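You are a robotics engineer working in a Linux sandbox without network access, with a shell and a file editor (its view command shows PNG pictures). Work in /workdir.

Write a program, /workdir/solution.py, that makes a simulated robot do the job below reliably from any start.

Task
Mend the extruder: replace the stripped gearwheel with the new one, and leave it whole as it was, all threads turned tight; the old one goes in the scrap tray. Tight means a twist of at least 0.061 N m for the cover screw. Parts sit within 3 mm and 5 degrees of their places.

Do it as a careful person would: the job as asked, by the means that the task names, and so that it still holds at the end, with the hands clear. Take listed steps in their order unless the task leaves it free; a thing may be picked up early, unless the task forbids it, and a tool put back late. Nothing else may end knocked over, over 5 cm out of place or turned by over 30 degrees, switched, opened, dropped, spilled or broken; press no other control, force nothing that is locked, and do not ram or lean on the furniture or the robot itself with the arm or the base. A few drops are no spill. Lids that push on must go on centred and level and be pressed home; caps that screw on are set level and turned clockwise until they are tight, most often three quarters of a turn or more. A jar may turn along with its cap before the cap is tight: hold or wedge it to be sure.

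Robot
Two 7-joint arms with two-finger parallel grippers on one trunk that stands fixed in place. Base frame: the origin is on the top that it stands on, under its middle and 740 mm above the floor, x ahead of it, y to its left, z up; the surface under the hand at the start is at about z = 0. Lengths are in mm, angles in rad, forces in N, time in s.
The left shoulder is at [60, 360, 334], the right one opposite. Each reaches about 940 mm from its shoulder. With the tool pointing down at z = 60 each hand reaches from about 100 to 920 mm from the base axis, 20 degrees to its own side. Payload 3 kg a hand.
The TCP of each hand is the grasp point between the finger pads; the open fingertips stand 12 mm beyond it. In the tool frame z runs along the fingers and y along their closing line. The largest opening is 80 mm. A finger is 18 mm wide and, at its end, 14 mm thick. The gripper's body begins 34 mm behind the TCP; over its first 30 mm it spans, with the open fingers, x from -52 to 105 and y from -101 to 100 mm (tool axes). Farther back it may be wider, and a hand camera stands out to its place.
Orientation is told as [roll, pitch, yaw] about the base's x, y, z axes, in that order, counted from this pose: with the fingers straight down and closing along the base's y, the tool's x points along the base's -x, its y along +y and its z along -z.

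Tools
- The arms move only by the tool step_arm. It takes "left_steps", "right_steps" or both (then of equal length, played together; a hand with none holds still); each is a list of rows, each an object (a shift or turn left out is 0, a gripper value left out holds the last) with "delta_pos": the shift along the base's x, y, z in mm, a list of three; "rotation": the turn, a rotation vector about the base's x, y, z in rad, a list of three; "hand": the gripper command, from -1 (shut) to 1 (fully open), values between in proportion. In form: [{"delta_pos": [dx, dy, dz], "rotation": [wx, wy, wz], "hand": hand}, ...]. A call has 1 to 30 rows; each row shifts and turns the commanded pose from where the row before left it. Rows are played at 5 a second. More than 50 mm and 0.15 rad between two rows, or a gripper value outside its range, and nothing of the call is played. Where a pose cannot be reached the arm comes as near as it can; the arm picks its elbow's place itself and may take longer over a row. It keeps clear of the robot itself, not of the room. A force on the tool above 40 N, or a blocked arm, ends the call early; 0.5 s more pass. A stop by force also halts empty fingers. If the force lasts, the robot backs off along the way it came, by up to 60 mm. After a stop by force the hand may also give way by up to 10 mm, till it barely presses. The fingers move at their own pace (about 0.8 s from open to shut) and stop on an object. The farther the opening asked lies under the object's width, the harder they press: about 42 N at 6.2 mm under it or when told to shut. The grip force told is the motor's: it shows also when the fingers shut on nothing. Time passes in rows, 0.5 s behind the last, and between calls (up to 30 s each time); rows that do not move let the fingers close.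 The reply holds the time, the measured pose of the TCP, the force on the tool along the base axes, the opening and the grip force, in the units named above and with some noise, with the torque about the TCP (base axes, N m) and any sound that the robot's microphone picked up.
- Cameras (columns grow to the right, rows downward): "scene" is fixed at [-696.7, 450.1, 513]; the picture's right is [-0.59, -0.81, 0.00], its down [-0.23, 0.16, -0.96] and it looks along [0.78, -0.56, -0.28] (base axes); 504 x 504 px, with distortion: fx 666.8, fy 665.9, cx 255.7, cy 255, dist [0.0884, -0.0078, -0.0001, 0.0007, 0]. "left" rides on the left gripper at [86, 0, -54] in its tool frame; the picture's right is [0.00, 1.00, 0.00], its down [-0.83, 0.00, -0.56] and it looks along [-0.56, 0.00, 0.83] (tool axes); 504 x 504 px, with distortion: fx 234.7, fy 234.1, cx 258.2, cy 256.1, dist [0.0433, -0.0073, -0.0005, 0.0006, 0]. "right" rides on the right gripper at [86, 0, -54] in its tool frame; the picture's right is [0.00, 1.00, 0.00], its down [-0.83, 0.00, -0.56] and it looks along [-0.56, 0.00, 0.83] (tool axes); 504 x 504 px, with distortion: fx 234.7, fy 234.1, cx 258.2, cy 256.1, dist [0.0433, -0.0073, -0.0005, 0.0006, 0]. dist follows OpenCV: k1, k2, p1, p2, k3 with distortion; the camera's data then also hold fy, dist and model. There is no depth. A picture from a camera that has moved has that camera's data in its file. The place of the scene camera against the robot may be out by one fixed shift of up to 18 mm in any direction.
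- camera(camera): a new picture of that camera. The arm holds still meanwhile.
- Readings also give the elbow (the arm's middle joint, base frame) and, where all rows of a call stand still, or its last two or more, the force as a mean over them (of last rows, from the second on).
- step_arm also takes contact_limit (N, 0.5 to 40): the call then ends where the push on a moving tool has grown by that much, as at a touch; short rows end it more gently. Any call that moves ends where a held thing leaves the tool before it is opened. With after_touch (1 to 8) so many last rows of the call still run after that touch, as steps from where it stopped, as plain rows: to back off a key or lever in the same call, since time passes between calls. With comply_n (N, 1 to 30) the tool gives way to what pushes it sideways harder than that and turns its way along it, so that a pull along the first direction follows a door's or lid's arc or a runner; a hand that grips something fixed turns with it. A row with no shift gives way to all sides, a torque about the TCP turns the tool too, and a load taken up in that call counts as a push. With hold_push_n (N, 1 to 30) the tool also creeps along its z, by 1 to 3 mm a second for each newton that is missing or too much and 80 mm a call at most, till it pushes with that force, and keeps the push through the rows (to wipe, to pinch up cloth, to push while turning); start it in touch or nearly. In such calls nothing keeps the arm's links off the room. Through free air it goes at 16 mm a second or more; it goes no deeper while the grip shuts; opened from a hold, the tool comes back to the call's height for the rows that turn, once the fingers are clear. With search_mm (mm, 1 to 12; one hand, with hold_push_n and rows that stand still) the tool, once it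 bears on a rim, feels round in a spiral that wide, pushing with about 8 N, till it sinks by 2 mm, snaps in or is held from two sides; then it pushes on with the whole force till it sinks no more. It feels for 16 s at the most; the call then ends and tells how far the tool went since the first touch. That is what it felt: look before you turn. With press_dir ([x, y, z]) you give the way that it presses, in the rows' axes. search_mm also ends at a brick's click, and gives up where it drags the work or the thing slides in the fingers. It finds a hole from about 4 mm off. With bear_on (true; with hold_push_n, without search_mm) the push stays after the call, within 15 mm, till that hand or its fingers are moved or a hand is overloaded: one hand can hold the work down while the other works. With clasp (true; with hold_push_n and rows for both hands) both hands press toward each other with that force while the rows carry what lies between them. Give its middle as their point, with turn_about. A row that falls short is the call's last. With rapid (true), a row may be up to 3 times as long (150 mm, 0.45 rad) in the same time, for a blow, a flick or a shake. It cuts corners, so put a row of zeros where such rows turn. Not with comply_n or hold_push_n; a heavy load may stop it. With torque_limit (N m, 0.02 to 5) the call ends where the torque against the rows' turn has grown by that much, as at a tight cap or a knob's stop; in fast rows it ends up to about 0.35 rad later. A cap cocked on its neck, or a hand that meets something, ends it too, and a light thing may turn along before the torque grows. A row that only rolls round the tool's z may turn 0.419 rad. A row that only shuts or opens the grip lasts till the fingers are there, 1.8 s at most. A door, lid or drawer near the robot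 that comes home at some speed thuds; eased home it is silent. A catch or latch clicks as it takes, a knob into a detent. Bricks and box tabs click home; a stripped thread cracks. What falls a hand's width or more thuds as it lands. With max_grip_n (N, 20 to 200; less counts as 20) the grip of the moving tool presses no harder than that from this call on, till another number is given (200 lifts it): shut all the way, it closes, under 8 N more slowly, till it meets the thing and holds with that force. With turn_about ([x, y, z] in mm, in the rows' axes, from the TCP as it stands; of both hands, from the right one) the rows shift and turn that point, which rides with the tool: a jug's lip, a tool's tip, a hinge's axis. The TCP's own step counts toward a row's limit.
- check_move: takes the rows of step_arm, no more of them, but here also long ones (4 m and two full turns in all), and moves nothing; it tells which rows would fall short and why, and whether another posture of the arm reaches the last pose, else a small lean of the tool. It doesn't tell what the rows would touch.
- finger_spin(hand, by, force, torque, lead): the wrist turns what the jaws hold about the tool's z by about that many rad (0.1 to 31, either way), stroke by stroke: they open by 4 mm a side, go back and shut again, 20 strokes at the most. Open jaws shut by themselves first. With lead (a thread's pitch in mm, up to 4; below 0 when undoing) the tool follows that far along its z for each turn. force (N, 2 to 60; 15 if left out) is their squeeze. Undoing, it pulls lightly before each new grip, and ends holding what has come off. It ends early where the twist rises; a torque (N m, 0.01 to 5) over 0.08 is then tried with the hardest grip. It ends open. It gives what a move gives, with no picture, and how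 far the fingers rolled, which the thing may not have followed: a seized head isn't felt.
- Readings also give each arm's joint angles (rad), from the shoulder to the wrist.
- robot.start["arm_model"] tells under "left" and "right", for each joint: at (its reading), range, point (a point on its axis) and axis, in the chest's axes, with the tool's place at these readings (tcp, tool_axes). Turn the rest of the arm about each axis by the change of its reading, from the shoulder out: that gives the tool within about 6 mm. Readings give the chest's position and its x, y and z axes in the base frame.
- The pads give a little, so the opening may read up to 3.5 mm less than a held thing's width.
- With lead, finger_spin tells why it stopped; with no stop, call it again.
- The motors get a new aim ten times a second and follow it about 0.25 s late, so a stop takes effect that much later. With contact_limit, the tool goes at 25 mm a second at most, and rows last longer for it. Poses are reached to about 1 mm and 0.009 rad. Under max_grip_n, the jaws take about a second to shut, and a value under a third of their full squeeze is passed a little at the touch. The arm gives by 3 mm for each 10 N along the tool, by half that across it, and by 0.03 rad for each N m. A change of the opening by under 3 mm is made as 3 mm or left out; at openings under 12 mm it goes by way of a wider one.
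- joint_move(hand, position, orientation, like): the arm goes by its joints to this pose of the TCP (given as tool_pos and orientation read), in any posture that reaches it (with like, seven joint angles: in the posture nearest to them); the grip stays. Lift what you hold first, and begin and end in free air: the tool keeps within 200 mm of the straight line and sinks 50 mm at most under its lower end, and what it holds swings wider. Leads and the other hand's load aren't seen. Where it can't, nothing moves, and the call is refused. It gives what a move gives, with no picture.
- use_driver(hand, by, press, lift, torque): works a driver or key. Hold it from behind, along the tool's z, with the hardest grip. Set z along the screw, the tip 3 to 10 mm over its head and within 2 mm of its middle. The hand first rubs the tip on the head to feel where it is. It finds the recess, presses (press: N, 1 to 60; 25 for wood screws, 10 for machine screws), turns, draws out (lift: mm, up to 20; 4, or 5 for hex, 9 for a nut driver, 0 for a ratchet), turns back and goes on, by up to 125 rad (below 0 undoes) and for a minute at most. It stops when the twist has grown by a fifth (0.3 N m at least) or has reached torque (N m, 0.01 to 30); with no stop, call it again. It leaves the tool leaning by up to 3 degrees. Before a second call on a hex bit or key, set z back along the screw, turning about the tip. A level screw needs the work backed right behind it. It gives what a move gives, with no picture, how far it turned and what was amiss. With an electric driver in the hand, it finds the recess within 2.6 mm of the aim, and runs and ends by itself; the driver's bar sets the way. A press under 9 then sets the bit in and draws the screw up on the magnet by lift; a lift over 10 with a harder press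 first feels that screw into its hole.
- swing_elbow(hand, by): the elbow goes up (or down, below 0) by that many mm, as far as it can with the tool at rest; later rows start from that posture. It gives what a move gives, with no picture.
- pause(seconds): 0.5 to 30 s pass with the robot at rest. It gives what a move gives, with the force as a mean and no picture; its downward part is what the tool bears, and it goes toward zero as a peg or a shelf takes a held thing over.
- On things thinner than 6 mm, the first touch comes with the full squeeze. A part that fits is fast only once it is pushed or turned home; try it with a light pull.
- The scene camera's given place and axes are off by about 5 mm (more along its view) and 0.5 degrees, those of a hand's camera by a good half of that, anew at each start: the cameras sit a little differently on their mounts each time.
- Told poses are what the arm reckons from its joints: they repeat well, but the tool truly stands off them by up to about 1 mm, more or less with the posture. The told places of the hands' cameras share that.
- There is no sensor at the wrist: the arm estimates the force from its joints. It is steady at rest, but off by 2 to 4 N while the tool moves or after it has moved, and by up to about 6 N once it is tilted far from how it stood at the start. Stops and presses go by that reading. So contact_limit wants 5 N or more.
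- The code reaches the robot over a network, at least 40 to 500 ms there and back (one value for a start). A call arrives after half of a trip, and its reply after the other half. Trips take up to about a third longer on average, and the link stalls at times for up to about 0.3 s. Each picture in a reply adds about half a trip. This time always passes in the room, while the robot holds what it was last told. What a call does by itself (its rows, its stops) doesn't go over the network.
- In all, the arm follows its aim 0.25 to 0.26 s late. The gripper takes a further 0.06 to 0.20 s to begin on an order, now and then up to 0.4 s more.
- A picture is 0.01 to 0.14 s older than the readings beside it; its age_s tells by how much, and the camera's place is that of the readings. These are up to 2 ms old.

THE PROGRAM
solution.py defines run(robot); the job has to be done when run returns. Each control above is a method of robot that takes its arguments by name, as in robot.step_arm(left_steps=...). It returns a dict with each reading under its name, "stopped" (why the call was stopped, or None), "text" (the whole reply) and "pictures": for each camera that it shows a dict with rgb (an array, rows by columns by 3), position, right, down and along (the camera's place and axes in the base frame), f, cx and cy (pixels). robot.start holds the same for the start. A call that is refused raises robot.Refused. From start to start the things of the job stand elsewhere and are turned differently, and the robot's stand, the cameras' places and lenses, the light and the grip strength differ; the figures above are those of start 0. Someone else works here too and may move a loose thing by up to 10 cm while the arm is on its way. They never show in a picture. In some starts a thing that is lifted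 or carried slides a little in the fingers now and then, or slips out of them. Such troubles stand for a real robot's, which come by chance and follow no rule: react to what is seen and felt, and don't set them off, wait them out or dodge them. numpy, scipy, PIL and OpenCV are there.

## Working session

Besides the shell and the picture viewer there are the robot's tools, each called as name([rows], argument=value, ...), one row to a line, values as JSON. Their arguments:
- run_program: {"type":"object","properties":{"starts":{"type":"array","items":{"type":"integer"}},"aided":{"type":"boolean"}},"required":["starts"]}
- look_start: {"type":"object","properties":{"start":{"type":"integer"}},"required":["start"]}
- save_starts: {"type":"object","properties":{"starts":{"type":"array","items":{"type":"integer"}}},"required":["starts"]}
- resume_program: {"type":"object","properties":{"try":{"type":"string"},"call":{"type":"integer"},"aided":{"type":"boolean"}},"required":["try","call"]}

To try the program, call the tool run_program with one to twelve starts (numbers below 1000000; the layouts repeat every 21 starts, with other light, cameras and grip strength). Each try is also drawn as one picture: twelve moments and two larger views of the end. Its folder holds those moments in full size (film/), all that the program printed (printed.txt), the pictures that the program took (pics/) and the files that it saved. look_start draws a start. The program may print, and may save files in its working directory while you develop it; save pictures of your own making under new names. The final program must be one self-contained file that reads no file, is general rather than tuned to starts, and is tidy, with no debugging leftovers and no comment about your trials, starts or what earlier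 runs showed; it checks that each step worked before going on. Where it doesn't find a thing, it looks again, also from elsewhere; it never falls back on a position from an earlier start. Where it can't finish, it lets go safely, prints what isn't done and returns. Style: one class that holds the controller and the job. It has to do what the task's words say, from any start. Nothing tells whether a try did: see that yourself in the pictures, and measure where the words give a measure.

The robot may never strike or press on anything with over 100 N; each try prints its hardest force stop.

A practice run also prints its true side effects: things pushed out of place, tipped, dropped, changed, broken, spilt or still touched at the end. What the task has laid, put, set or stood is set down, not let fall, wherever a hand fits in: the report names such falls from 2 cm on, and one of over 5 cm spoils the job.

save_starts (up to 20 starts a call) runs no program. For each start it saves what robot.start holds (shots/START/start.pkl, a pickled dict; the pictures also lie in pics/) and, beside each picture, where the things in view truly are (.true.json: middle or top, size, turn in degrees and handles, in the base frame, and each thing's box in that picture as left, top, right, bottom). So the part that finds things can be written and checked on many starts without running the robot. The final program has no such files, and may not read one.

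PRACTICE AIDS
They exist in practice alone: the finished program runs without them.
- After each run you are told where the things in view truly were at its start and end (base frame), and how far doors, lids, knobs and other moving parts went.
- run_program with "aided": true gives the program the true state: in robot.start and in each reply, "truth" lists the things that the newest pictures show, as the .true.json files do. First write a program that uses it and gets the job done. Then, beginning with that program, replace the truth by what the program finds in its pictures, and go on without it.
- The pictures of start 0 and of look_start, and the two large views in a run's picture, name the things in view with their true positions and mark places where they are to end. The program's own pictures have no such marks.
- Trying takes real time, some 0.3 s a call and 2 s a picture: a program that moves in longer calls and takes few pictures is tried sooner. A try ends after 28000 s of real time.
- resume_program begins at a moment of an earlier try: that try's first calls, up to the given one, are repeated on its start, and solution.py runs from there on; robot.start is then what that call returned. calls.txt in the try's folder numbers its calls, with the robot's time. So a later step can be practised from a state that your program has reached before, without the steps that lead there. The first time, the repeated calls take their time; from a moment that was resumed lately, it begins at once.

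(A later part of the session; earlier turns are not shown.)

```bash
cd /workdir && cat src/head.py src/util.py src/shapes.py src/init.py src/motion.py
```

```text
"""Mend the extruder: swap its stripped gearwheel for the new one.

The left hand does the work and its camera does the looking; the right arm is parked aside.
The two cover screws are turned with the fingers and stay in the cover while it is off.

Lengths are in mm and angles in rad. A hand pose is (x, y, z, yaw, tilt): the fingers close
along a level line, and tilt is the lean about that line. A thing's place is (origin, axes).
"""
import re
from collections import namedtuple

import cv2
import numpy as np
from scipy.spatial.transform import Rotation

UP = np.array([0.0, 0.0, 1.0])
FINGERS_DOWN = np.diag([-1.0, 1.0, -1.0])
POSE_SCALE = np.array([1, 1, 1, 130, 200])  # about how far the hand's parts go for a unit of each

# The robot. Boxes are x, y and z ranges in the tool frame; a finger's y counts from its pad.
LEFT_SHOULDER = np.array([60.0, 360.0, 334.0])
RIGHT_BASE = np.array([60.0, -360.0, 0.0])
CAMERA_PLACE, CAMERA_AXIS = np.array([86.0, 0.0, -54.0]), np.array([-0.56, 0.0, 0.83])
HAND_BOXES = [(-25, 25, -102, 102, -70, -34), (-31, 31, -104, 104, -115, -70), (-53, -28, -18, 18, -81, -42),
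              (72, 108, -17, 17, -82, -45), (28, 72, -6, 6, -95, -62)]
FINGER_BOXES = [(-9, 9, 0, 14, -4, 12), (-11, 11, 6, 22, -18, -4), (-12, 12, 10, 27, -34, -18)]
# Balls (x, y, z, radius) by which the arms keep apart; those from WRIST_BALLS on are the wrist.
HAND_BALLS = np.array([(0, y, z, 20) for y in (-82, -41, 41, 82) for z in (-57, -92)]
                      + [(93, 0, -65, 15), (7, 0, -57, 58), (4, 46, -125, 44), (0, 0, -140, 48),
                         (0, 0, -185, 48), (0, 0, -234, 48)], float)
WRIST_BALLS = 10
OPEN_AIR = np.array([270.0, -60.0, 260.0])
SHOULDER_ANGLES = [0.4, 0.0, 0.8, -0.4, 1.2]


def wrap(angle):
    return (angle + np.pi) % (2 * np.pi) - np.pi


def length(vectors):
    return np.sqrt((np.asarray(vectors) ** 2).sum(-1))


def unit(vectors):
    return vectors / np.maximum(length(vectors), 1e-9)[..., None]


def grid(*ranges):
    return np.stack(np.meshgrid(*ranges, indexing="ij"), -1).reshape(-1, len(ranges))


def turned(yaw, tilt=0.0):
    """The axes of a frame that is leant about its y, then turned about the vertical."""
    c, s, ct, st = np.broadcast_arrays(np.cos(yaw), np.sin(yaw), np.cos(tilt), np.sin(tilt))
    return np.stack([c * ct, -s, c * st, s * ct, c, s * st, -st, 0 * c, ct], -1).reshape(*c.shape, 3, 3)


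def heading(axes):
    return np.arctan2(axes[1, 0], axes[0, 0])


def tool_frame(pose):
    return turned(pose[..., 3], pose[..., 4]) @ FINGERS_DOWN


def raised(pose, height):
    return pose + np.array([0, 0, height, 0, 0])


def between(start, end, spacing):
    """Hand poses along the straight line, without its start."""
    count = int(length((end - start) * POSE_SCALE) / spacing) + 1
    return start + (end - start) * np.arange(1, count + 1)[:, None] / count


def box_surface(box, spacing):
    points = grid(*[np.linspace(a, b, int(np.ceil((b - a) / spacing)) + 1) for a, b in np.reshape(box, (3, 2))])
    return points[((points == points.min(0)) | (points == points.max(0))).any(1)]


def box_distance(points, half):
    beyond = np.abs(points) - half
    return length(np.maximum(beyond, 0)) + np.minimum(beyond.max(-1), 0)


def segment_distance(points, start, end):
    along = np.clip((points - start) @ (end - start) / length(end - start) ** 2, 0, 1)
    return length(points - start - along[..., None] * (end - start))


def sample(image, pixels):
    """The image's values at a two-dimensional array of pixel places; zero outside it."""
    return cv2.remap(image, np.clip(pixels, -9, 2000).astype(np.float32), None, cv2.INTER_LINEAR)


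def blurred(image, sigma):
    return cv2.GaussianBlur(np.float32(image), (0, 0), sigma)


def tint(image, colour):
    """How strongly each pixel leans to the colour, whatever its brightness."""
    image = blurred(image, 0.8)
    return image @ np.float32(colour) / (image.mean(2) + 10)


def mean_where(maps, shown):
    return (maps * shown).sum(0) / np.maximum(shown.sum(0), 1)


def hand_poses(points, yaws, tilts):
    """Hand poses, with each yaw brought into the range in which the wrist works."""
    return np.c_[points, (yaws + 5.5) % (2 * np.pi) - 5.5, tilts + 0 * yaws]


def finger_depth(tilt):
    """How far the fingers' lowest corner lies under the TCP."""
    return 12 * np.cos(tilt) + 9 * np.abs(np.sin(tilt))


def require(condition, trouble):
    if not condition:
        raise RuntimeError(trouble)


ALL_ROUND, FAR_SIDE, FLANKS = (-2, 2), (-2, 0.05), (-0.2, 0.2)  # how much an edge may face the camera


def outline(centre, half, radius, colour, shows=ALL_ROUND, spacing=1.5):
    """Edge points of a level, rounded rectangle whose inside has more of the colour than its outside.

    A row holds a point, its outward normal, the colour, and where it shows.
    """
    a, b = half[0] - radius, half[1] - radius
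    count = int(1.6 * radius / spacing) + 1
    rows = []
    for quarter, (x, y) in enumerate([(a, b), (-a, b), (-a, -b), (a, -b)]):
        arc = (quarter + np.arange(0.5, count) / count) * np.pi / 2
        rows += [(x + radius * np.cos(t), y + radius * np.sin(t), np.cos(t), np.sin(t)) for t in arc]
    for side in (-1, 1):
        rows += [(x, side * half[1], 0, side) for x in np.arange(spacing / 2 - a, a, spacing)]
        rows += [(side * half[0], y, side, 0) for y in np.arange(spacing / 2 - b, b, spacing)]
    return np.array([(x + centre[0], y + centre[1], centre[2], u, v, 0, *colour, *shows) for x, y, u, v in rows])


def ring(centre, radius, colour, shows=ALL_ROUND):
    return outline(centre, (radius, radius), radius, colour, shows, spacing=1.0)


def cover_edges(lifts=(0, 0)):
    """The edges of the cover, with its screws standing so far above their seats."""
    heads = [ring(top + lift * UP, 4.1, -GREEN, FAR_SIDE if lift > 1 else ALL_ROUND) for top, lift in zip(SCREWS, lifts)]
    return np.vstack([outline((0, 0, 0), (35, 20), 7, GREEN, FAR_SIDE), ring((5, 0, 0), 4.2, -GREEN), *heads])


def marks(radius, angles, heights, line, facing, weight):
    """Spots on a gearwheel where a line shows or, with a weight below zero, where none does.

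    A row holds radius, angle from the camera's side and height, the line's direction, from where it is
    seen (outward, along the axis, from anywhere), and its weight.
    """
    spots = grid([radius], np.radians(angles), heights)
    return np.c_[spots, np.tile([*line, *facing, weight / len(spots)], (len(spots), 1))]


def gear_marks():
    outward, around, axial = np.eye(3)
    near, far, whole, sides = np.arange(-70, 71, 14), np.arange(100, 261, 16), np.arange(0, 360, 15), [-90, 90]
    rows = [marks(13, near, np.arange(7.4, 15, 1.8), axial, (1, 0, 0), 1),
            marks(4.85, sides, np.arange(16, 24), axial, (0, 1, 0.5), 0.3),
            marks(6.3, sides, np.arange(16, 24), axial, (0, 1, 0.5), -0.3),
            marks(4.2, near, [23], around, (0, 1, 0.5), 0.2), marks(4, near, [25.5], around, (0, 1, 0.5), -0.2)]
    for way, shaft, end in ((1, np.arange(24, 32), 31.8), (-1, np.arange(1, 7), 0)):
        face, facing, past_disc = [11 + 4 * way], (0, way, 0), (0, way, 0.6)
        rows += [marks(12.8, whole, face, outward, facing, 1), marks(11, whole, face, outward, facing, -1),
                 marks(11.9, whole, face, around, facing, 1), marks(10.5, whole, face, around, facing, -1),
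                 marks(14.7, far, face, outward, facing, -0.3), marks(13.6, near, [11 - 5.6 * way], axial, (0, way, 0.15), -0.6),
                 marks(3.95, sides, shaft, axial, past_disc, 0.6), marks(5.3, sides, shaft[2:], axial, past_disc, -0.6),
                 marks(3, whole, [end], around, facing, 0.5), marks(1.5, whole[::2], [end], around, facing, -0.5)]
    return np.vstack(rows)


def peaks(score, least, count):
    """The places of the highest, well separated values on a map of the bench."""
    score, found = score.copy(), []
    while len(found) < count and score.max() > least:
        found.append(BENCH.reshape(-1, 2)[score.argmax()])
        score[length(BENCH - found[-1]) < 22] = -np.inf
    return found


def on_map(bench_map, points):
    return sample(np.float32(bench_map), (points[..., :2] - BENCH[0, 0])[..., ::-1] / 2)


# Colours, as weights of red, green and blue.
GREEN, RED, BLUE, BRASS = np.array([[-0.5, 1, -0.5], [1, -0.5, -0.5], [-0.5, -0.5, 1], [1, -0.3, -0.7]])

# A thing with a flat, coloured top: its edges, its colour, and that top's height in its frame and size.
Shape = namedtuple("Shape", "edges colour top size")

# The extruder and its cover share a frame: x along them, from the pinion to the gearwheel, and the
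# origin in the middle of the cover's top when it is on.
COVER_TOP, COVER_LEGS = 78.3, 15.3
SCREWS = np.array([[-27.0, 0, 5], [27.0, 0, 5]])  # the tops of the tight screws
PITCH, SCREW_TRAVEL, SCREW_GRIP, SCREW_OPENING = 0.8, 4.4, 9.0, 16
BUSH = np.array([5.0, 0, -25.3])
COVER = Shape(cover_edges(), GREEN, 0, (70, 40))
COVER_POINTS = box_surface((-35, 35, -20, 20, -COVER_LEGS, 5), 8)
ON_COVER = ["cover", "screws", "body", "post 0", "post 1", "shaft"]
OPEN_EXTRUDER = Shape(np.vstack([outline((0, 0, -26.3), (35, 22), 6, GREEN, FAR_SIDE)]
                                + [ring((x, 0, -5), radius, colour) for x in (-27, 27)
                                   for radius, colour in ((4, BRASS), (2.2, -BRASS))]), GREEN, -26.3, (70, 44))
EMPTY_BUSH = np.vstack([ring(BUSH, 7, BRASS), ring(BUSH, 4.2, -BRASS)])
EMPTY_EXTRUDER = OPEN_EXTRUDER._replace(edges=np.vstack([OPEN_EXTRUDER.edges, EMPTY_BUSH]))

# A gearwheel's origin is the end of its short stub; the toothed disc lies 7 to 15 mm above it.
GEAR_MARKS = gear_marks()
GEAR_POINTS = np.vstack([outline((0, 0, z), (radius, radius), radius, UP, spacing=5)[:, :3]
                         for radius, z in ((4, 0), (13, 7), (13, 15), (4, 24), (4, 32))])
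DISC_MIDDLE, GEAR_OPENING = 11.0, 37
OLD, NEW = "stripped gearwheel", "new gearwheel"
UPRIGHT = 0.97  # the least cosine of its lean at which a gearwheel stands
GEAR_SEEN = 1.1  # the least score of a gearwheel that is really there

TRAY_TOP, TRAY_DEPTH = 26.0, 22.0
TRAY = Shape(outline((0, 0, 0), (50, 42.5), 10, RED, FAR_SIDE, spacing=3), RED, 0, (100, 85))
DRIVER_TOP = 149.0
DRIVER = np.vstack([ring((0, 0, z), 12.2, RED, FLANKS) for z in range(-60, -8, 6)]
                   + [ring((0, 0, 0), 8.3, -RED, (0.3, 2))])

# How far a guess at a place may be off: a shift and a turn.
FLAT = np.array([8, 8, 0, 0, 0, 0.2])
MOUNT_SLACK = np.array([3, 3, 3, 0.006, 0.006, 0.006])

# The part of the bench that is searched, as a map with cells of 2 mm, and hand poses that overlook it.
BENCH = grid(np.arange(-80.0, 520, 2), np.arange(-720.0, 220, 2)).reshape(300, 470, 2)
OVERVIEWS = [(290, -60, 380, 0, 0.45), (300, -300, 345, 0, 0.35), (260, -180, 380, -3.1, 0.35)]
MORE_OVERVIEWS = [(290, -370, 350, -1.6, 0.0), (330, 40, 380, -0.8, 0.3)]


class ExtruderRepair:
    def __init__(self, robot):
        self.robot = robot
        self.state = robot.start
        self.random = np.random.default_rng(0)
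        self.aim = np.zeros(5)
        self.aim, self.aim_frame = self.measured(), self.measured_frame()
        self.opening = self.last_opening = 80.0
        self.load = np.zeros((0, 3))  # points on what the hand holds, in the tool frame
        self.obstacles = {}  # name: (centre, axes, half sizes, rounding)
        self.refused = []  # hand poses that the arm would not take
        self.body_points = np.vstack([box_surface(box, 12) for box in HAND_BOXES])
        self.finger_points = np.vstack([box_surface(box, 9) for box in FINGER_BOXES])
        self.balance = None  # gains that take the colour cast out of the pictures
        self.mount = np.zeros(6)  # the camera's shift and turn from where it is told to be
        self.held = None  # the place of what the hand holds, in the tool frame
        self.held_width = 0.0
        self.held_points = self.load
        self.overviews = self.first_overviews = self.gear_pictures = []
        self.gears = {}  # name: the place where it was last
        self.gripped = self.first_sight = None  # how a gearwheel sat and showed as the fingers shut on it
        self.lifts = np.zeros(2)  # how far each screw stands above its seat
        self.extruder = self.tray = self.cover = None

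    # ------------------------------------------------------------------ the arms

    def call(self, name, **arguments):
        reply = getattr(self.robot, name)(**arguments)
        if "left_tool_pos" in reply:
            self.state = reply
        return reply

    @property
    def width(self):
        return self.state["left_gripper_width"]

    def measured(self):
        """The hand's pose as read, with the yaw counted on from the commanded one."""
        _, tilt, yaw = self.state["left_orientation"]
        return np.array([*self.state["left_tool_pos"], self.aim[3] + wrap(yaw - self.aim[3]), tilt])

    def measured_frame(self):
        return Rotation.from_euler("xyz", self.state["left_orientation"]).as_matrix() @ FINGERS_DOWN

    def rows(self, poses):
        """One row for each pose, from the commanded one on, and the poses as they will be commanded."""
        rows, aims = [], []
        pose, frame = self.aim, self.aim_frame
        for wanted in poses:
            shift = np.round(wanted[:3] - pose[:3], 1)  # the arm takes tenths of a mm
            turn = Rotation.from_matrix(tool_frame(wanted) @ frame.T).as_rotvec()
            pose, frame = np.r_[pose[:3] + shift, wanted[3:]], tool_frame(wanted)
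            rows.append({"delta_pos": shift.tolist(), "rotation": turn.tolist()})
            aims.append(pose)
        return rows, np.array(aims)

    def play(self, poses, **options):
        """Go through the poses, a row each. Returns None, or why the move ended early."""
        for first in range(0, len(poses), 30):
            rows, aims = self.rows(poses[first:first + 30])
            reply = self.call("step_arm", left_steps=rows, **options)
            why = reply["stopped"] or next((key for key in reply if "out of reach" in key), None)
            if why is None:
                self.aim, self.aim_frame = aims[-1], tool_frame(aims[-1])
                continue
            line = np.vstack([between(a, b, 0.1) for a, b in zip([self.aim, *aims], aims)])
            off = line - self.measured()
            off[:, 3] = wrap(off[:, 3])
            self.aim = line[length(off * POSE_SCALE).argmin()]
            self.aim_frame = tool_frame(self.aim)
            if "row's line" not in why:
                self.aim, self.aim_frame = self.measured(), self.measured_frame()
            return why
        return None

    def move(self, goal, step=15, **options):
        """Go straight to the pose."""
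        return self.play(between(self.aim, goal, step), **options)

    def grip(self, opening):
        self.call("step_arm", left_steps=[{"hand": opening / 40 - 1}])
        self.opening, self.last_opening = opening or self.width + 2, opening or self.last_opening
        return self.width

    def park_right_arm(self, shoulder):
        """Stretch the right arm out to its side, high up, with its first joint at this angle."""
        model = self.robot.start["arm_model"]["right"]
        joints = [shoulder, -0.3, -1.57 - shoulder, 1.6, 0.0, 1.4, -0.8]
        tcp, axes = np.array(model["tcp"]), np.array(model["tool_axes"]).T
        for i in reversed(range(7)):
            turn = Rotation.from_rotvec(unit(np.array(model["axis"][i])) * (joints[i] - model["at"][i])).as_matrix()
            tcp, axes = model["point"][i] + turn @ (tcp - model["point"][i]), turn @ axes
        try:
            self.call("joint_move", hand="right", position=(tcp + self.robot.start["chest position"]).tolist(),
                      orientation=Rotation.from_matrix(axes @ FINGERS_DOWN).as_euler("xyz").tolist(), like=joints)
        except self.robot.Refused:
            return False
        return True
```

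```bash
cd /workdir && cat src/plan.py src/vision.py
```

```text
    # ------------------------------------------------------------------ keeping clear

    @staticmethod
    def arm_balls(poses):
        """Balls round the hand and wrist at each pose, and how much reach and wrist turn is left there."""
        frames = tool_frame(poses)
        along = frames[:, :, 2]
        span = poses[:, :3] - 207 * along - LEFT_SHOULDER
        elbow = 0.44 * span + np.sqrt(np.maximum(326 ** 2 - (0.44 * (length(span) - 80)) ** 2, 3600))[:, None] * UP
        inward = elbow - span
        inward = unit(inward - (inward * along).sum(1)[:, None] * along)
        wrist = LEFT_SHOULDER + span + 88 * inward
        across = 32 * np.cross(along, inward)
        balls = np.concatenate([HAND_BALLS[:, :3] @ frames.transpose(0, 2, 1) + poses[:, None, :3],
                                (wrist + across)[:, None], (wrist - across)[:, None]], 1)
        roll = np.arctan2((inward * frames[:, :, 1]).sum(1), (inward * frames[:, :, 0]).sum(1))
        upright_roll = poses[:, 3] - np.arctan2(span[:, 1], span[:, 0])
        roll = upright_roll + wrap(roll - upright_roll)
        spare = np.minimum(718 - length(wrist - LEFT_SHOULDER), 100 * np.minimum(1.9 - roll, roll + 3.6))
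        return balls, np.r_[HAND_BALLS[:, 3], 61, 61], spare

    def robot_clearance(self, poses, shoulders=None):
        """For each pose, the gap from the arm to the rest of the robot and to its own limits."""
        balls, radii, gap = self.arm_balls(poses)
        top = RIGHT_BASE + 334 * UP
        lobes = [turned(angle)[:, 1] for angle in shoulders or self.state["right_joint angles"][:1]]
        shoulder = [(segment_distance(balls, top + 62 * lobe, top - 79 * lobe) - 70 - radii).min(1) for lobe in lobes]
        base = (segment_distance(balls, RIGHT_BASE, RIGHT_BASE + 107 * UP) - 101 - radii).min(1)
        pole = (segment_distance(balls, 0 * UP, 900 * UP) - 45 - radii).min(1)
        refusals = [length((poses - pose) * POSE_SCALE) - 10 for pose in self.refused]
        return np.min([gap, np.max(shoulder, 0), base, pole, *refusals], 0)

    def clearance(self, poses, close_to=None, shoulders=None):
        """For each pose, the least gap round the arm, up to 30 mm.

        With close_to, the hand is at its work: what it holds does not count, and the fingers may come
        as close as they like to the bench and to the obstacles named.
        """
        poses = np.atleast_2d(poses)
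        fingers = self.finger_points + [0, self.opening / 2, 0]
        points = np.vstack([self.body_points, fingers, fingers * [1, -1, 1], self.load[:None if close_to is None else 0]])
        points = np.float32(points @ tool_frame(poses).transpose(0, 2, 1) + poses[:, None, :3])
        body = points[:, :len(self.body_points)]
        gap = np.min([self.robot_clearance(poses, shoulders), body[..., 2].min(1) - 4,
                      points[..., 2].min(1) + (0 if close_to is None else 30)], 0).clip(max=30)
        balls, radii, _ = self.arm_balls(poses)
        for name, (centre, axes, half, rounding) in self.obstacles.items():
            gaps = box_distance((balls - centre) @ axes, half) - rounding - radii
            gap = np.minimum(gap, gaps[:, WRIST_BALLS:].min(1))
            near = (gaps.min(1) < gap + 60) & (gap > -5)
            local = ((body if name in (close_to or ()) else points)[near] - np.float32(centre)) @ np.float32(axes)
            gap[near] = np.minimum(gap[near], box_distance(local, np.float32(half)).min(1) - rounding)
        return gap

    def route(self, goal):
        """Corners of a clear way from the hand to the goal, or None."""
        ends = np.array([self.aim, goal])
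        at_ends = self.clearance(ends)

        def clear(start, end):
            poses = between(start, end, 7)
            wanted = np.minimum(0.8 * at_ends, at_ends) - 0.5 + 0.06 * length((poses[:, None] - ends) * POSE_SCALE)
            wanted = wanted.min(1).clip(max=14)
            return all((self.clearance(poses[i::4]) >= wanted[i::4]).all() for i in range(min(4, len(poses))))

        if clear(*ends):
            return [goal]
        for height in np.arange(ends[:, 2].max(), 280, 25):
            path = [self.aim, *(np.r_[end[:2], height, end[3:]] for end in ends), goal]
            if all(clear(a, b) for a, b in zip(path, path[1:])):
                return path[1:]
        # Otherwise two trees of clear moves grow from the ends till they meet. A branch lists its poses from the root.
        low, high = [0, -520, 60, -5.0, ends[:, 4].min() - 0.3], [420, 50, 380, 0.5, ends[:, 4].max() + 0.3]
        trees = [[[self.aim]], [[goal]]]
        for attempt in range(2500):
            tree, other = trees[attempt % 2], trees[1 - attempt % 2]
            target = self.random.uniform(low, high)
            if attempt % 8 < 4:
                target = raised(tree[self.random.integers(len(tree))][-1], 15) + self.random.normal(0, 15, 5) / POSE_SCALE
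            branch = min(tree, key=lambda poses: length((poses[-1] - target) * POSE_SCALE))
            target = between(branch[-1], target, 60)[0]
            if not clear(branch[-1], target):
                continue
            tree.append(branch + [target])
            twin = min(other, key=lambda poses: length((poses[-1] - target) * POSE_SCALE))
            if clear(target, twin[-1]):
                path = (tree[-1] + twin[::-1])[::-1 if attempt % 2 else 1]
                corners = [0]
                while corners[-1] < len(path) - 1:
                    at = corners[-1]
                    corners.append(next(i for i in range(len(path) - 1, at, -1) if i == at + 1 or clear(path[at], path[i])))
                return [path[i] for i in corners[1:]]
        return None

    def paced(self, corners):
        """Poses for the rows along a way: short rows where there is little room, and a rest at the end."""
        poses = []
        for start, end in zip([self.aim, *corners], corners):
            fine = between(start, end, 3)
            longest = min(13, int(0.145 * len(fine) / max(length((end - start)[3:]), 1e-6)))
            strides = np.clip(self.clearance(fine) / 2, 2, longest).astype(int)
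            at = -1
            while at < len(fine) - 1:
                at = min(at + strides[at + 1:at + 1 + longest].min(), len(fine) - 1)
                poses.append(fine[at])
        return poses + poses[-1:]

    def first_refused(self, poses):
        """The index of the first of these poses, taken in turn, that the arm would not get to, or None."""
        report = self.robot.check_move(left_steps=self.rows(poses)[0]).get("left hand would fall short")
        row = re.search(r"row (\d+)", report or "")
        return int(row.group(1)) - 1 if row else None

    def travel(self, goal, then=()):
        """Go to the goal round all obstacles, provided that the arm could go on through the poses in then."""
        self.turn_right_shoulder(np.array([goal, *then]))
        for _ in range(4):
            corners = self.route(goal) if self.clearance(goal)[0] > 0 else None
            if corners is None:
                return False
            path = np.array([self.aim, *corners, *then])
            spacing = max(35, length(np.diff(path, axis=0) * POSE_SCALE).sum() / max(30 - len(path), 1))
            legs = [between(a, b, spacing) for a, b in zip(path, path[1:])]
            checked = np.vstack(legs)[:30]
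            refused = self.first_refused(checked)
            if refused is not None:
                self.refused.append(checked[refused])
                if refused >= sum(len(leg) for leg in legs[:len(corners)]) - 1:
                    return False
                continue
            why = self.play(self.paced(corners))
            if why is None or "left the tool" in why:
                return why is None
            self.refused.append(between(self.aim, goal, 25)[0])
        return False

    def turn_right_shoulder(self, poses):
        """Turn the right arm's wide shoulder out of the way of the left arm at these poses."""
        def room(shoulders=None):
            return self.robot_clearance(poses, shoulders).clip(-5, 12).mean()

        best = max(SHOULDER_ANGLES, key=lambda angle: room([angle]))
        if room([best]) > room() + 0.7:
            if self.robot_clearance(self.aim[None], [best])[0] < 15 or not self.park_right_arm(best):
                corners = self.route(np.r_[OPEN_AIR, self.aim[3:]])
                if corners and self.play(self.paced(corners)) is None:
                    self.park_right_arm(best)

    def approach(self, poses, costs, rise=0.0, close_to=None, room=np.inf):
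        """Go to rise mm above the best of these poses that there is room for. Returns that pose, or None."""
        gaps = np.minimum(room, self.clearance(poses, close_to, SHOULDER_ANGLES))
        for height, near in ((rise / 2, close_to), (rise, None)) if rise else ():
            fit = gaps > 1.5
            gaps[fit] = np.minimum(gaps[fit], self.clearance(raised(poses[fit], height), near, SHOULDER_ANGLES))
        scores = np.where(gaps > 1.5, 6 * np.log(gaps.clip(1, 16)) - costs, -np.inf)
        for _ in range(8):
            best = poses[scores.argmax()]
            if scores.max() == -np.inf or self.lost_load():
                break
            if self.travel(raised(best, rise), [best] if rise else []):
                return best
            scores[length((poses - best) * POSE_SCALE) < 25] = -np.inf
        return None

    # ------------------------------------------------------------------ seeing

    def picture(self):
        picture = dict(self.robot.camera(camera="left")["pictures"]["left"])
        picture["axes"] = np.array([picture["right"], picture["down"], picture["along"]])
        picture["hand"] = (np.array(self.state["left_tool_pos"]), self.measured_frame())
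        picture["width"] = self.width
        self.develop(picture)
        return picture

    def develop(self, picture):
        """Add the colour-balanced image, and a mask of what the hand itself does not hide."""
        rgb = picture["rgb"].astype(np.float32)
        if self.balance is None:
            grey = rgb[(rgb.min(2) > 0.7 * rgb.max(2)) & (rgb.max(2) < 240)].mean(0)
            self.balance = grey.mean() / grey
        picture["image"] = rgb * self.balance
        picture["clear"] = np.ones(rgb.shape[:2], np.float32)
        tcp, frame = picture["hand"]
        for box in FINGER_BOXES + [(-25, 25, -40, 102, -50, -34)]:
            corners = grid(*np.reshape(box, (3, 2))) + [0, picture["width"] / 2, 0]
            for side in ([1, 1, 1], [1, -1, 1]):
                hull = cv2.convexHull(self.project(picture, corners * side @ frame.T + tcp).round().astype(np.int32))
                cv2.fillConvexPoly(picture["clear"], hull, 0)
        picture["clear"] = cv2.erode(picture["clear"], np.ones((5, 5)), borderValue=0)

    def past_load(self, picture):
        """The picture without the part that the held thing hides."""
        tcp, frame = picture["hand"]
        clear = picture["clear"].copy()
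        if len(self.load):
            hull = cv2.convexHull(self.project(picture, self.load @ frame.T + tcp).round().astype(np.int32))
            cv2.fillConvexPoly(clear, hull, 0)
        return {**picture, "clear": cv2.erode(clear, np.ones((5, 5)))}

    def camera_place(self, picture, mount=None):
        """The camera's position and axes, corrected for how it sits on its mount."""
        mount = self.mount if mount is None else mount
        return picture["position"] + mount[:3] @ picture["axes"], cv2.Rodrigues(mount[3:].copy())[0] @ picture["axes"]

    def project(self, picture, points, mount=None):
        position, axes = self.camera_place(picture, mount)
        local = (points - position) @ axes.T
        depth = np.maximum(local[..., 2], 0.3 * length(local) + 1e-6)
        x, y = local[..., 0] / depth, local[..., 1] / depth
        k1, k2, p1, p2, k3 = picture.get("dist", np.zeros(5))
        r2 = np.minimum(x * x + y * y, 3)
        gain = 1 + r2 * (k1 + r2 * (k2 + r2 * k3))
        return np.stack([picture["cx"] + picture["f"] * (x * gain + 2 * p1 * x * y + p2 * (r2 + 2 * x * x)),
                         picture["cy"] + picture.get("fy", picture["f"]) * (y * gain + 2 * p2 * x * y + p1 * (r2 + 2 * y * y))], -1)

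    def bench_maps(self, pictures, shade, height):
        """What each picture shows on a level plane over the bench, and where it shows anything."""
        points = np.dstack([BENCH, np.full(BENCH.shape[:2], height)])
        pixels = [self.project(picture, points) for picture in pictures]
        return (np.array([sample(shade(picture["image"]), at) for picture, at in zip(pictures, pixels)]),
                np.array([sample(picture["clear"], at) > 0.9 for picture, at in zip(pictures, pixels)]))

    def find_edges(self, picture, edges, points, axes, reach):
        """Where each edge point shows, within reach pixels: the pixel, the normal in the picture, and a weight."""
        pixels, normals = self.project(picture, points), edges[:, 3:6] @ axes.T
        across = self.project(picture, points + 0.3 * normals) - pixels
        along = unit(self.project(picture, points + 0.3 * np.cross(normals, axes[:, 2])) - pixels)
        across = unit(across - (across * along).sum(1)[:, None] * along)
        steps = np.arange(-reach - 1, reach + 1.01, 0.5)
        line = pixels[:, None] + steps[:, None] * across[:, None]
        profile = sum(sample(picture["image"], line + side * along[:, None]) for side in (-0.8, 0, 0.8)) / 3
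        profile = (profile * edges[:, None, 6:9]).sum(-1) * 70 / (profile.mean((1, 2))[:, None] + 15)
        fall = np.maximum(profile[:, :-4] - profile[:, 4:], 0) * (sample(picture["clear"], line).min(1) > 0.5)[:, None]
        steps = steps[2:-2]
        peak = steps[(fall * np.exp(-0.5 * (steps / (1.2 * reach)) ** 2)).argmax(1)]
        near = (np.abs(steps - peak[:, None]) < 1.6) * fall
        near = np.maximum(near - 0.5 * near.max(1, keepdims=True), 0) + 1e-9
        found = pixels + across * ((near * steps).sum(1) / near.sum(1))[:, None]
        facing = (edges[:, 3:5] * unit((self.camera_place(picture)[0] - points) @ axes[:, :2])).sum(1)
        shown = (sample(picture["clear"], pixels[:, None])[:, 0] > 0.5) & (edges[:, 9] < facing) & (facing < edges[:, 10])
        return found, across, shown * np.clip((2 * near.max(1) - 4) / 10, 0, 1), shown

    def fit(self, pictures, edges, place, slack=FLAT, reach=8, calibrate=False):
        """Fit a shape's edges to the pictures, from a guess at its place.

        slack tells how far the guess may be off, as a shift and a turn along its own axes.
        Returns the place, and for each picture the share of the edges that were seen.
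        """
        slack = np.r_[slack, MOUNT_SLACK * calibrate]
        mount = self.mount

        def posed(change):
            change = change * slack
            origin, axes = place[0] + place[1] @ change[:3], place[1] @ cv2.Rodrigues(change[3:6].copy())[0]
            return edges[:, :3] @ axes.T + origin, origin, axes, mount + change[6:]

        def misses(change):
            points, _, _, trial_mount = posed(change)
            return [((self.project(picture, points, trial_mount) - pixels) * across).sum(1)
                    for picture, (pixels, across, _, _) in zip(pictures, found)]

        change = np.zeros(len(slack))
        for pixels_off in [reach] * 2 + [r for r in (6, 4, 3) if r < reach] + [2, 2]:
            points, _, axes, self.mount = posed(change)
            found = [self.find_edges(picture, edges, points, axes, pixels_off) for picture in pictures]
            weights = np.concatenate([weight for _, _, weight, _ in found])
            for _ in range(3):
                miss = np.concatenate(misses(change))
                slopes = np.stack([(np.concatenate(misses(change + 1e-3 * step)) - miss) / 1e-3 if free else 0 * miss
                                   for step, free in zip(np.eye(len(slack)), slack)], 1)
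                weighed = slopes.T * weights / (1 + (miss / (0.25 * pixels_off)) ** 2)
                change = change - np.linalg.solve(weighed @ slopes + np.eye(len(slack)), weighed @ miss + change)
        _, origin, axes, self.mount = posed(change)
        seen = [((np.abs(miss) < 0.9) * weight).sum() / max(shown.sum(), 40)
                for miss, (_, _, weight, shown) in zip(misses(change), found)]
        return (origin, axes), np.array(seen)

    def screw_lifts(self, pictures, place):
        """How far each screw stands above its seat in the cover, by where the far rim of its head shows."""
        lifts = np.arange(-1, 9, 0.1)
        scores = 0
        for picture in pictures:
            green = tint(picture["image"], GREEN)
            tops = (SCREWS[:, None] + lifts[:, None] * UP) @ place[1].T + place[0]
            away = place[0] - self.camera_place(picture)[0]
            arc = turned(np.arctan2(away[1], away[0]) + np.linspace(-1, 1, 9))[:, :, 0]
            inside, outside = (sample(green, self.project(picture, tops.reshape(-1, 1, 3) + radius * arc)) for radius in (3.8, 5.0))
            scores = scores + (outside - inside).mean(1).reshape(2, -1)
        return lifts[scores.argmax(1)]
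```

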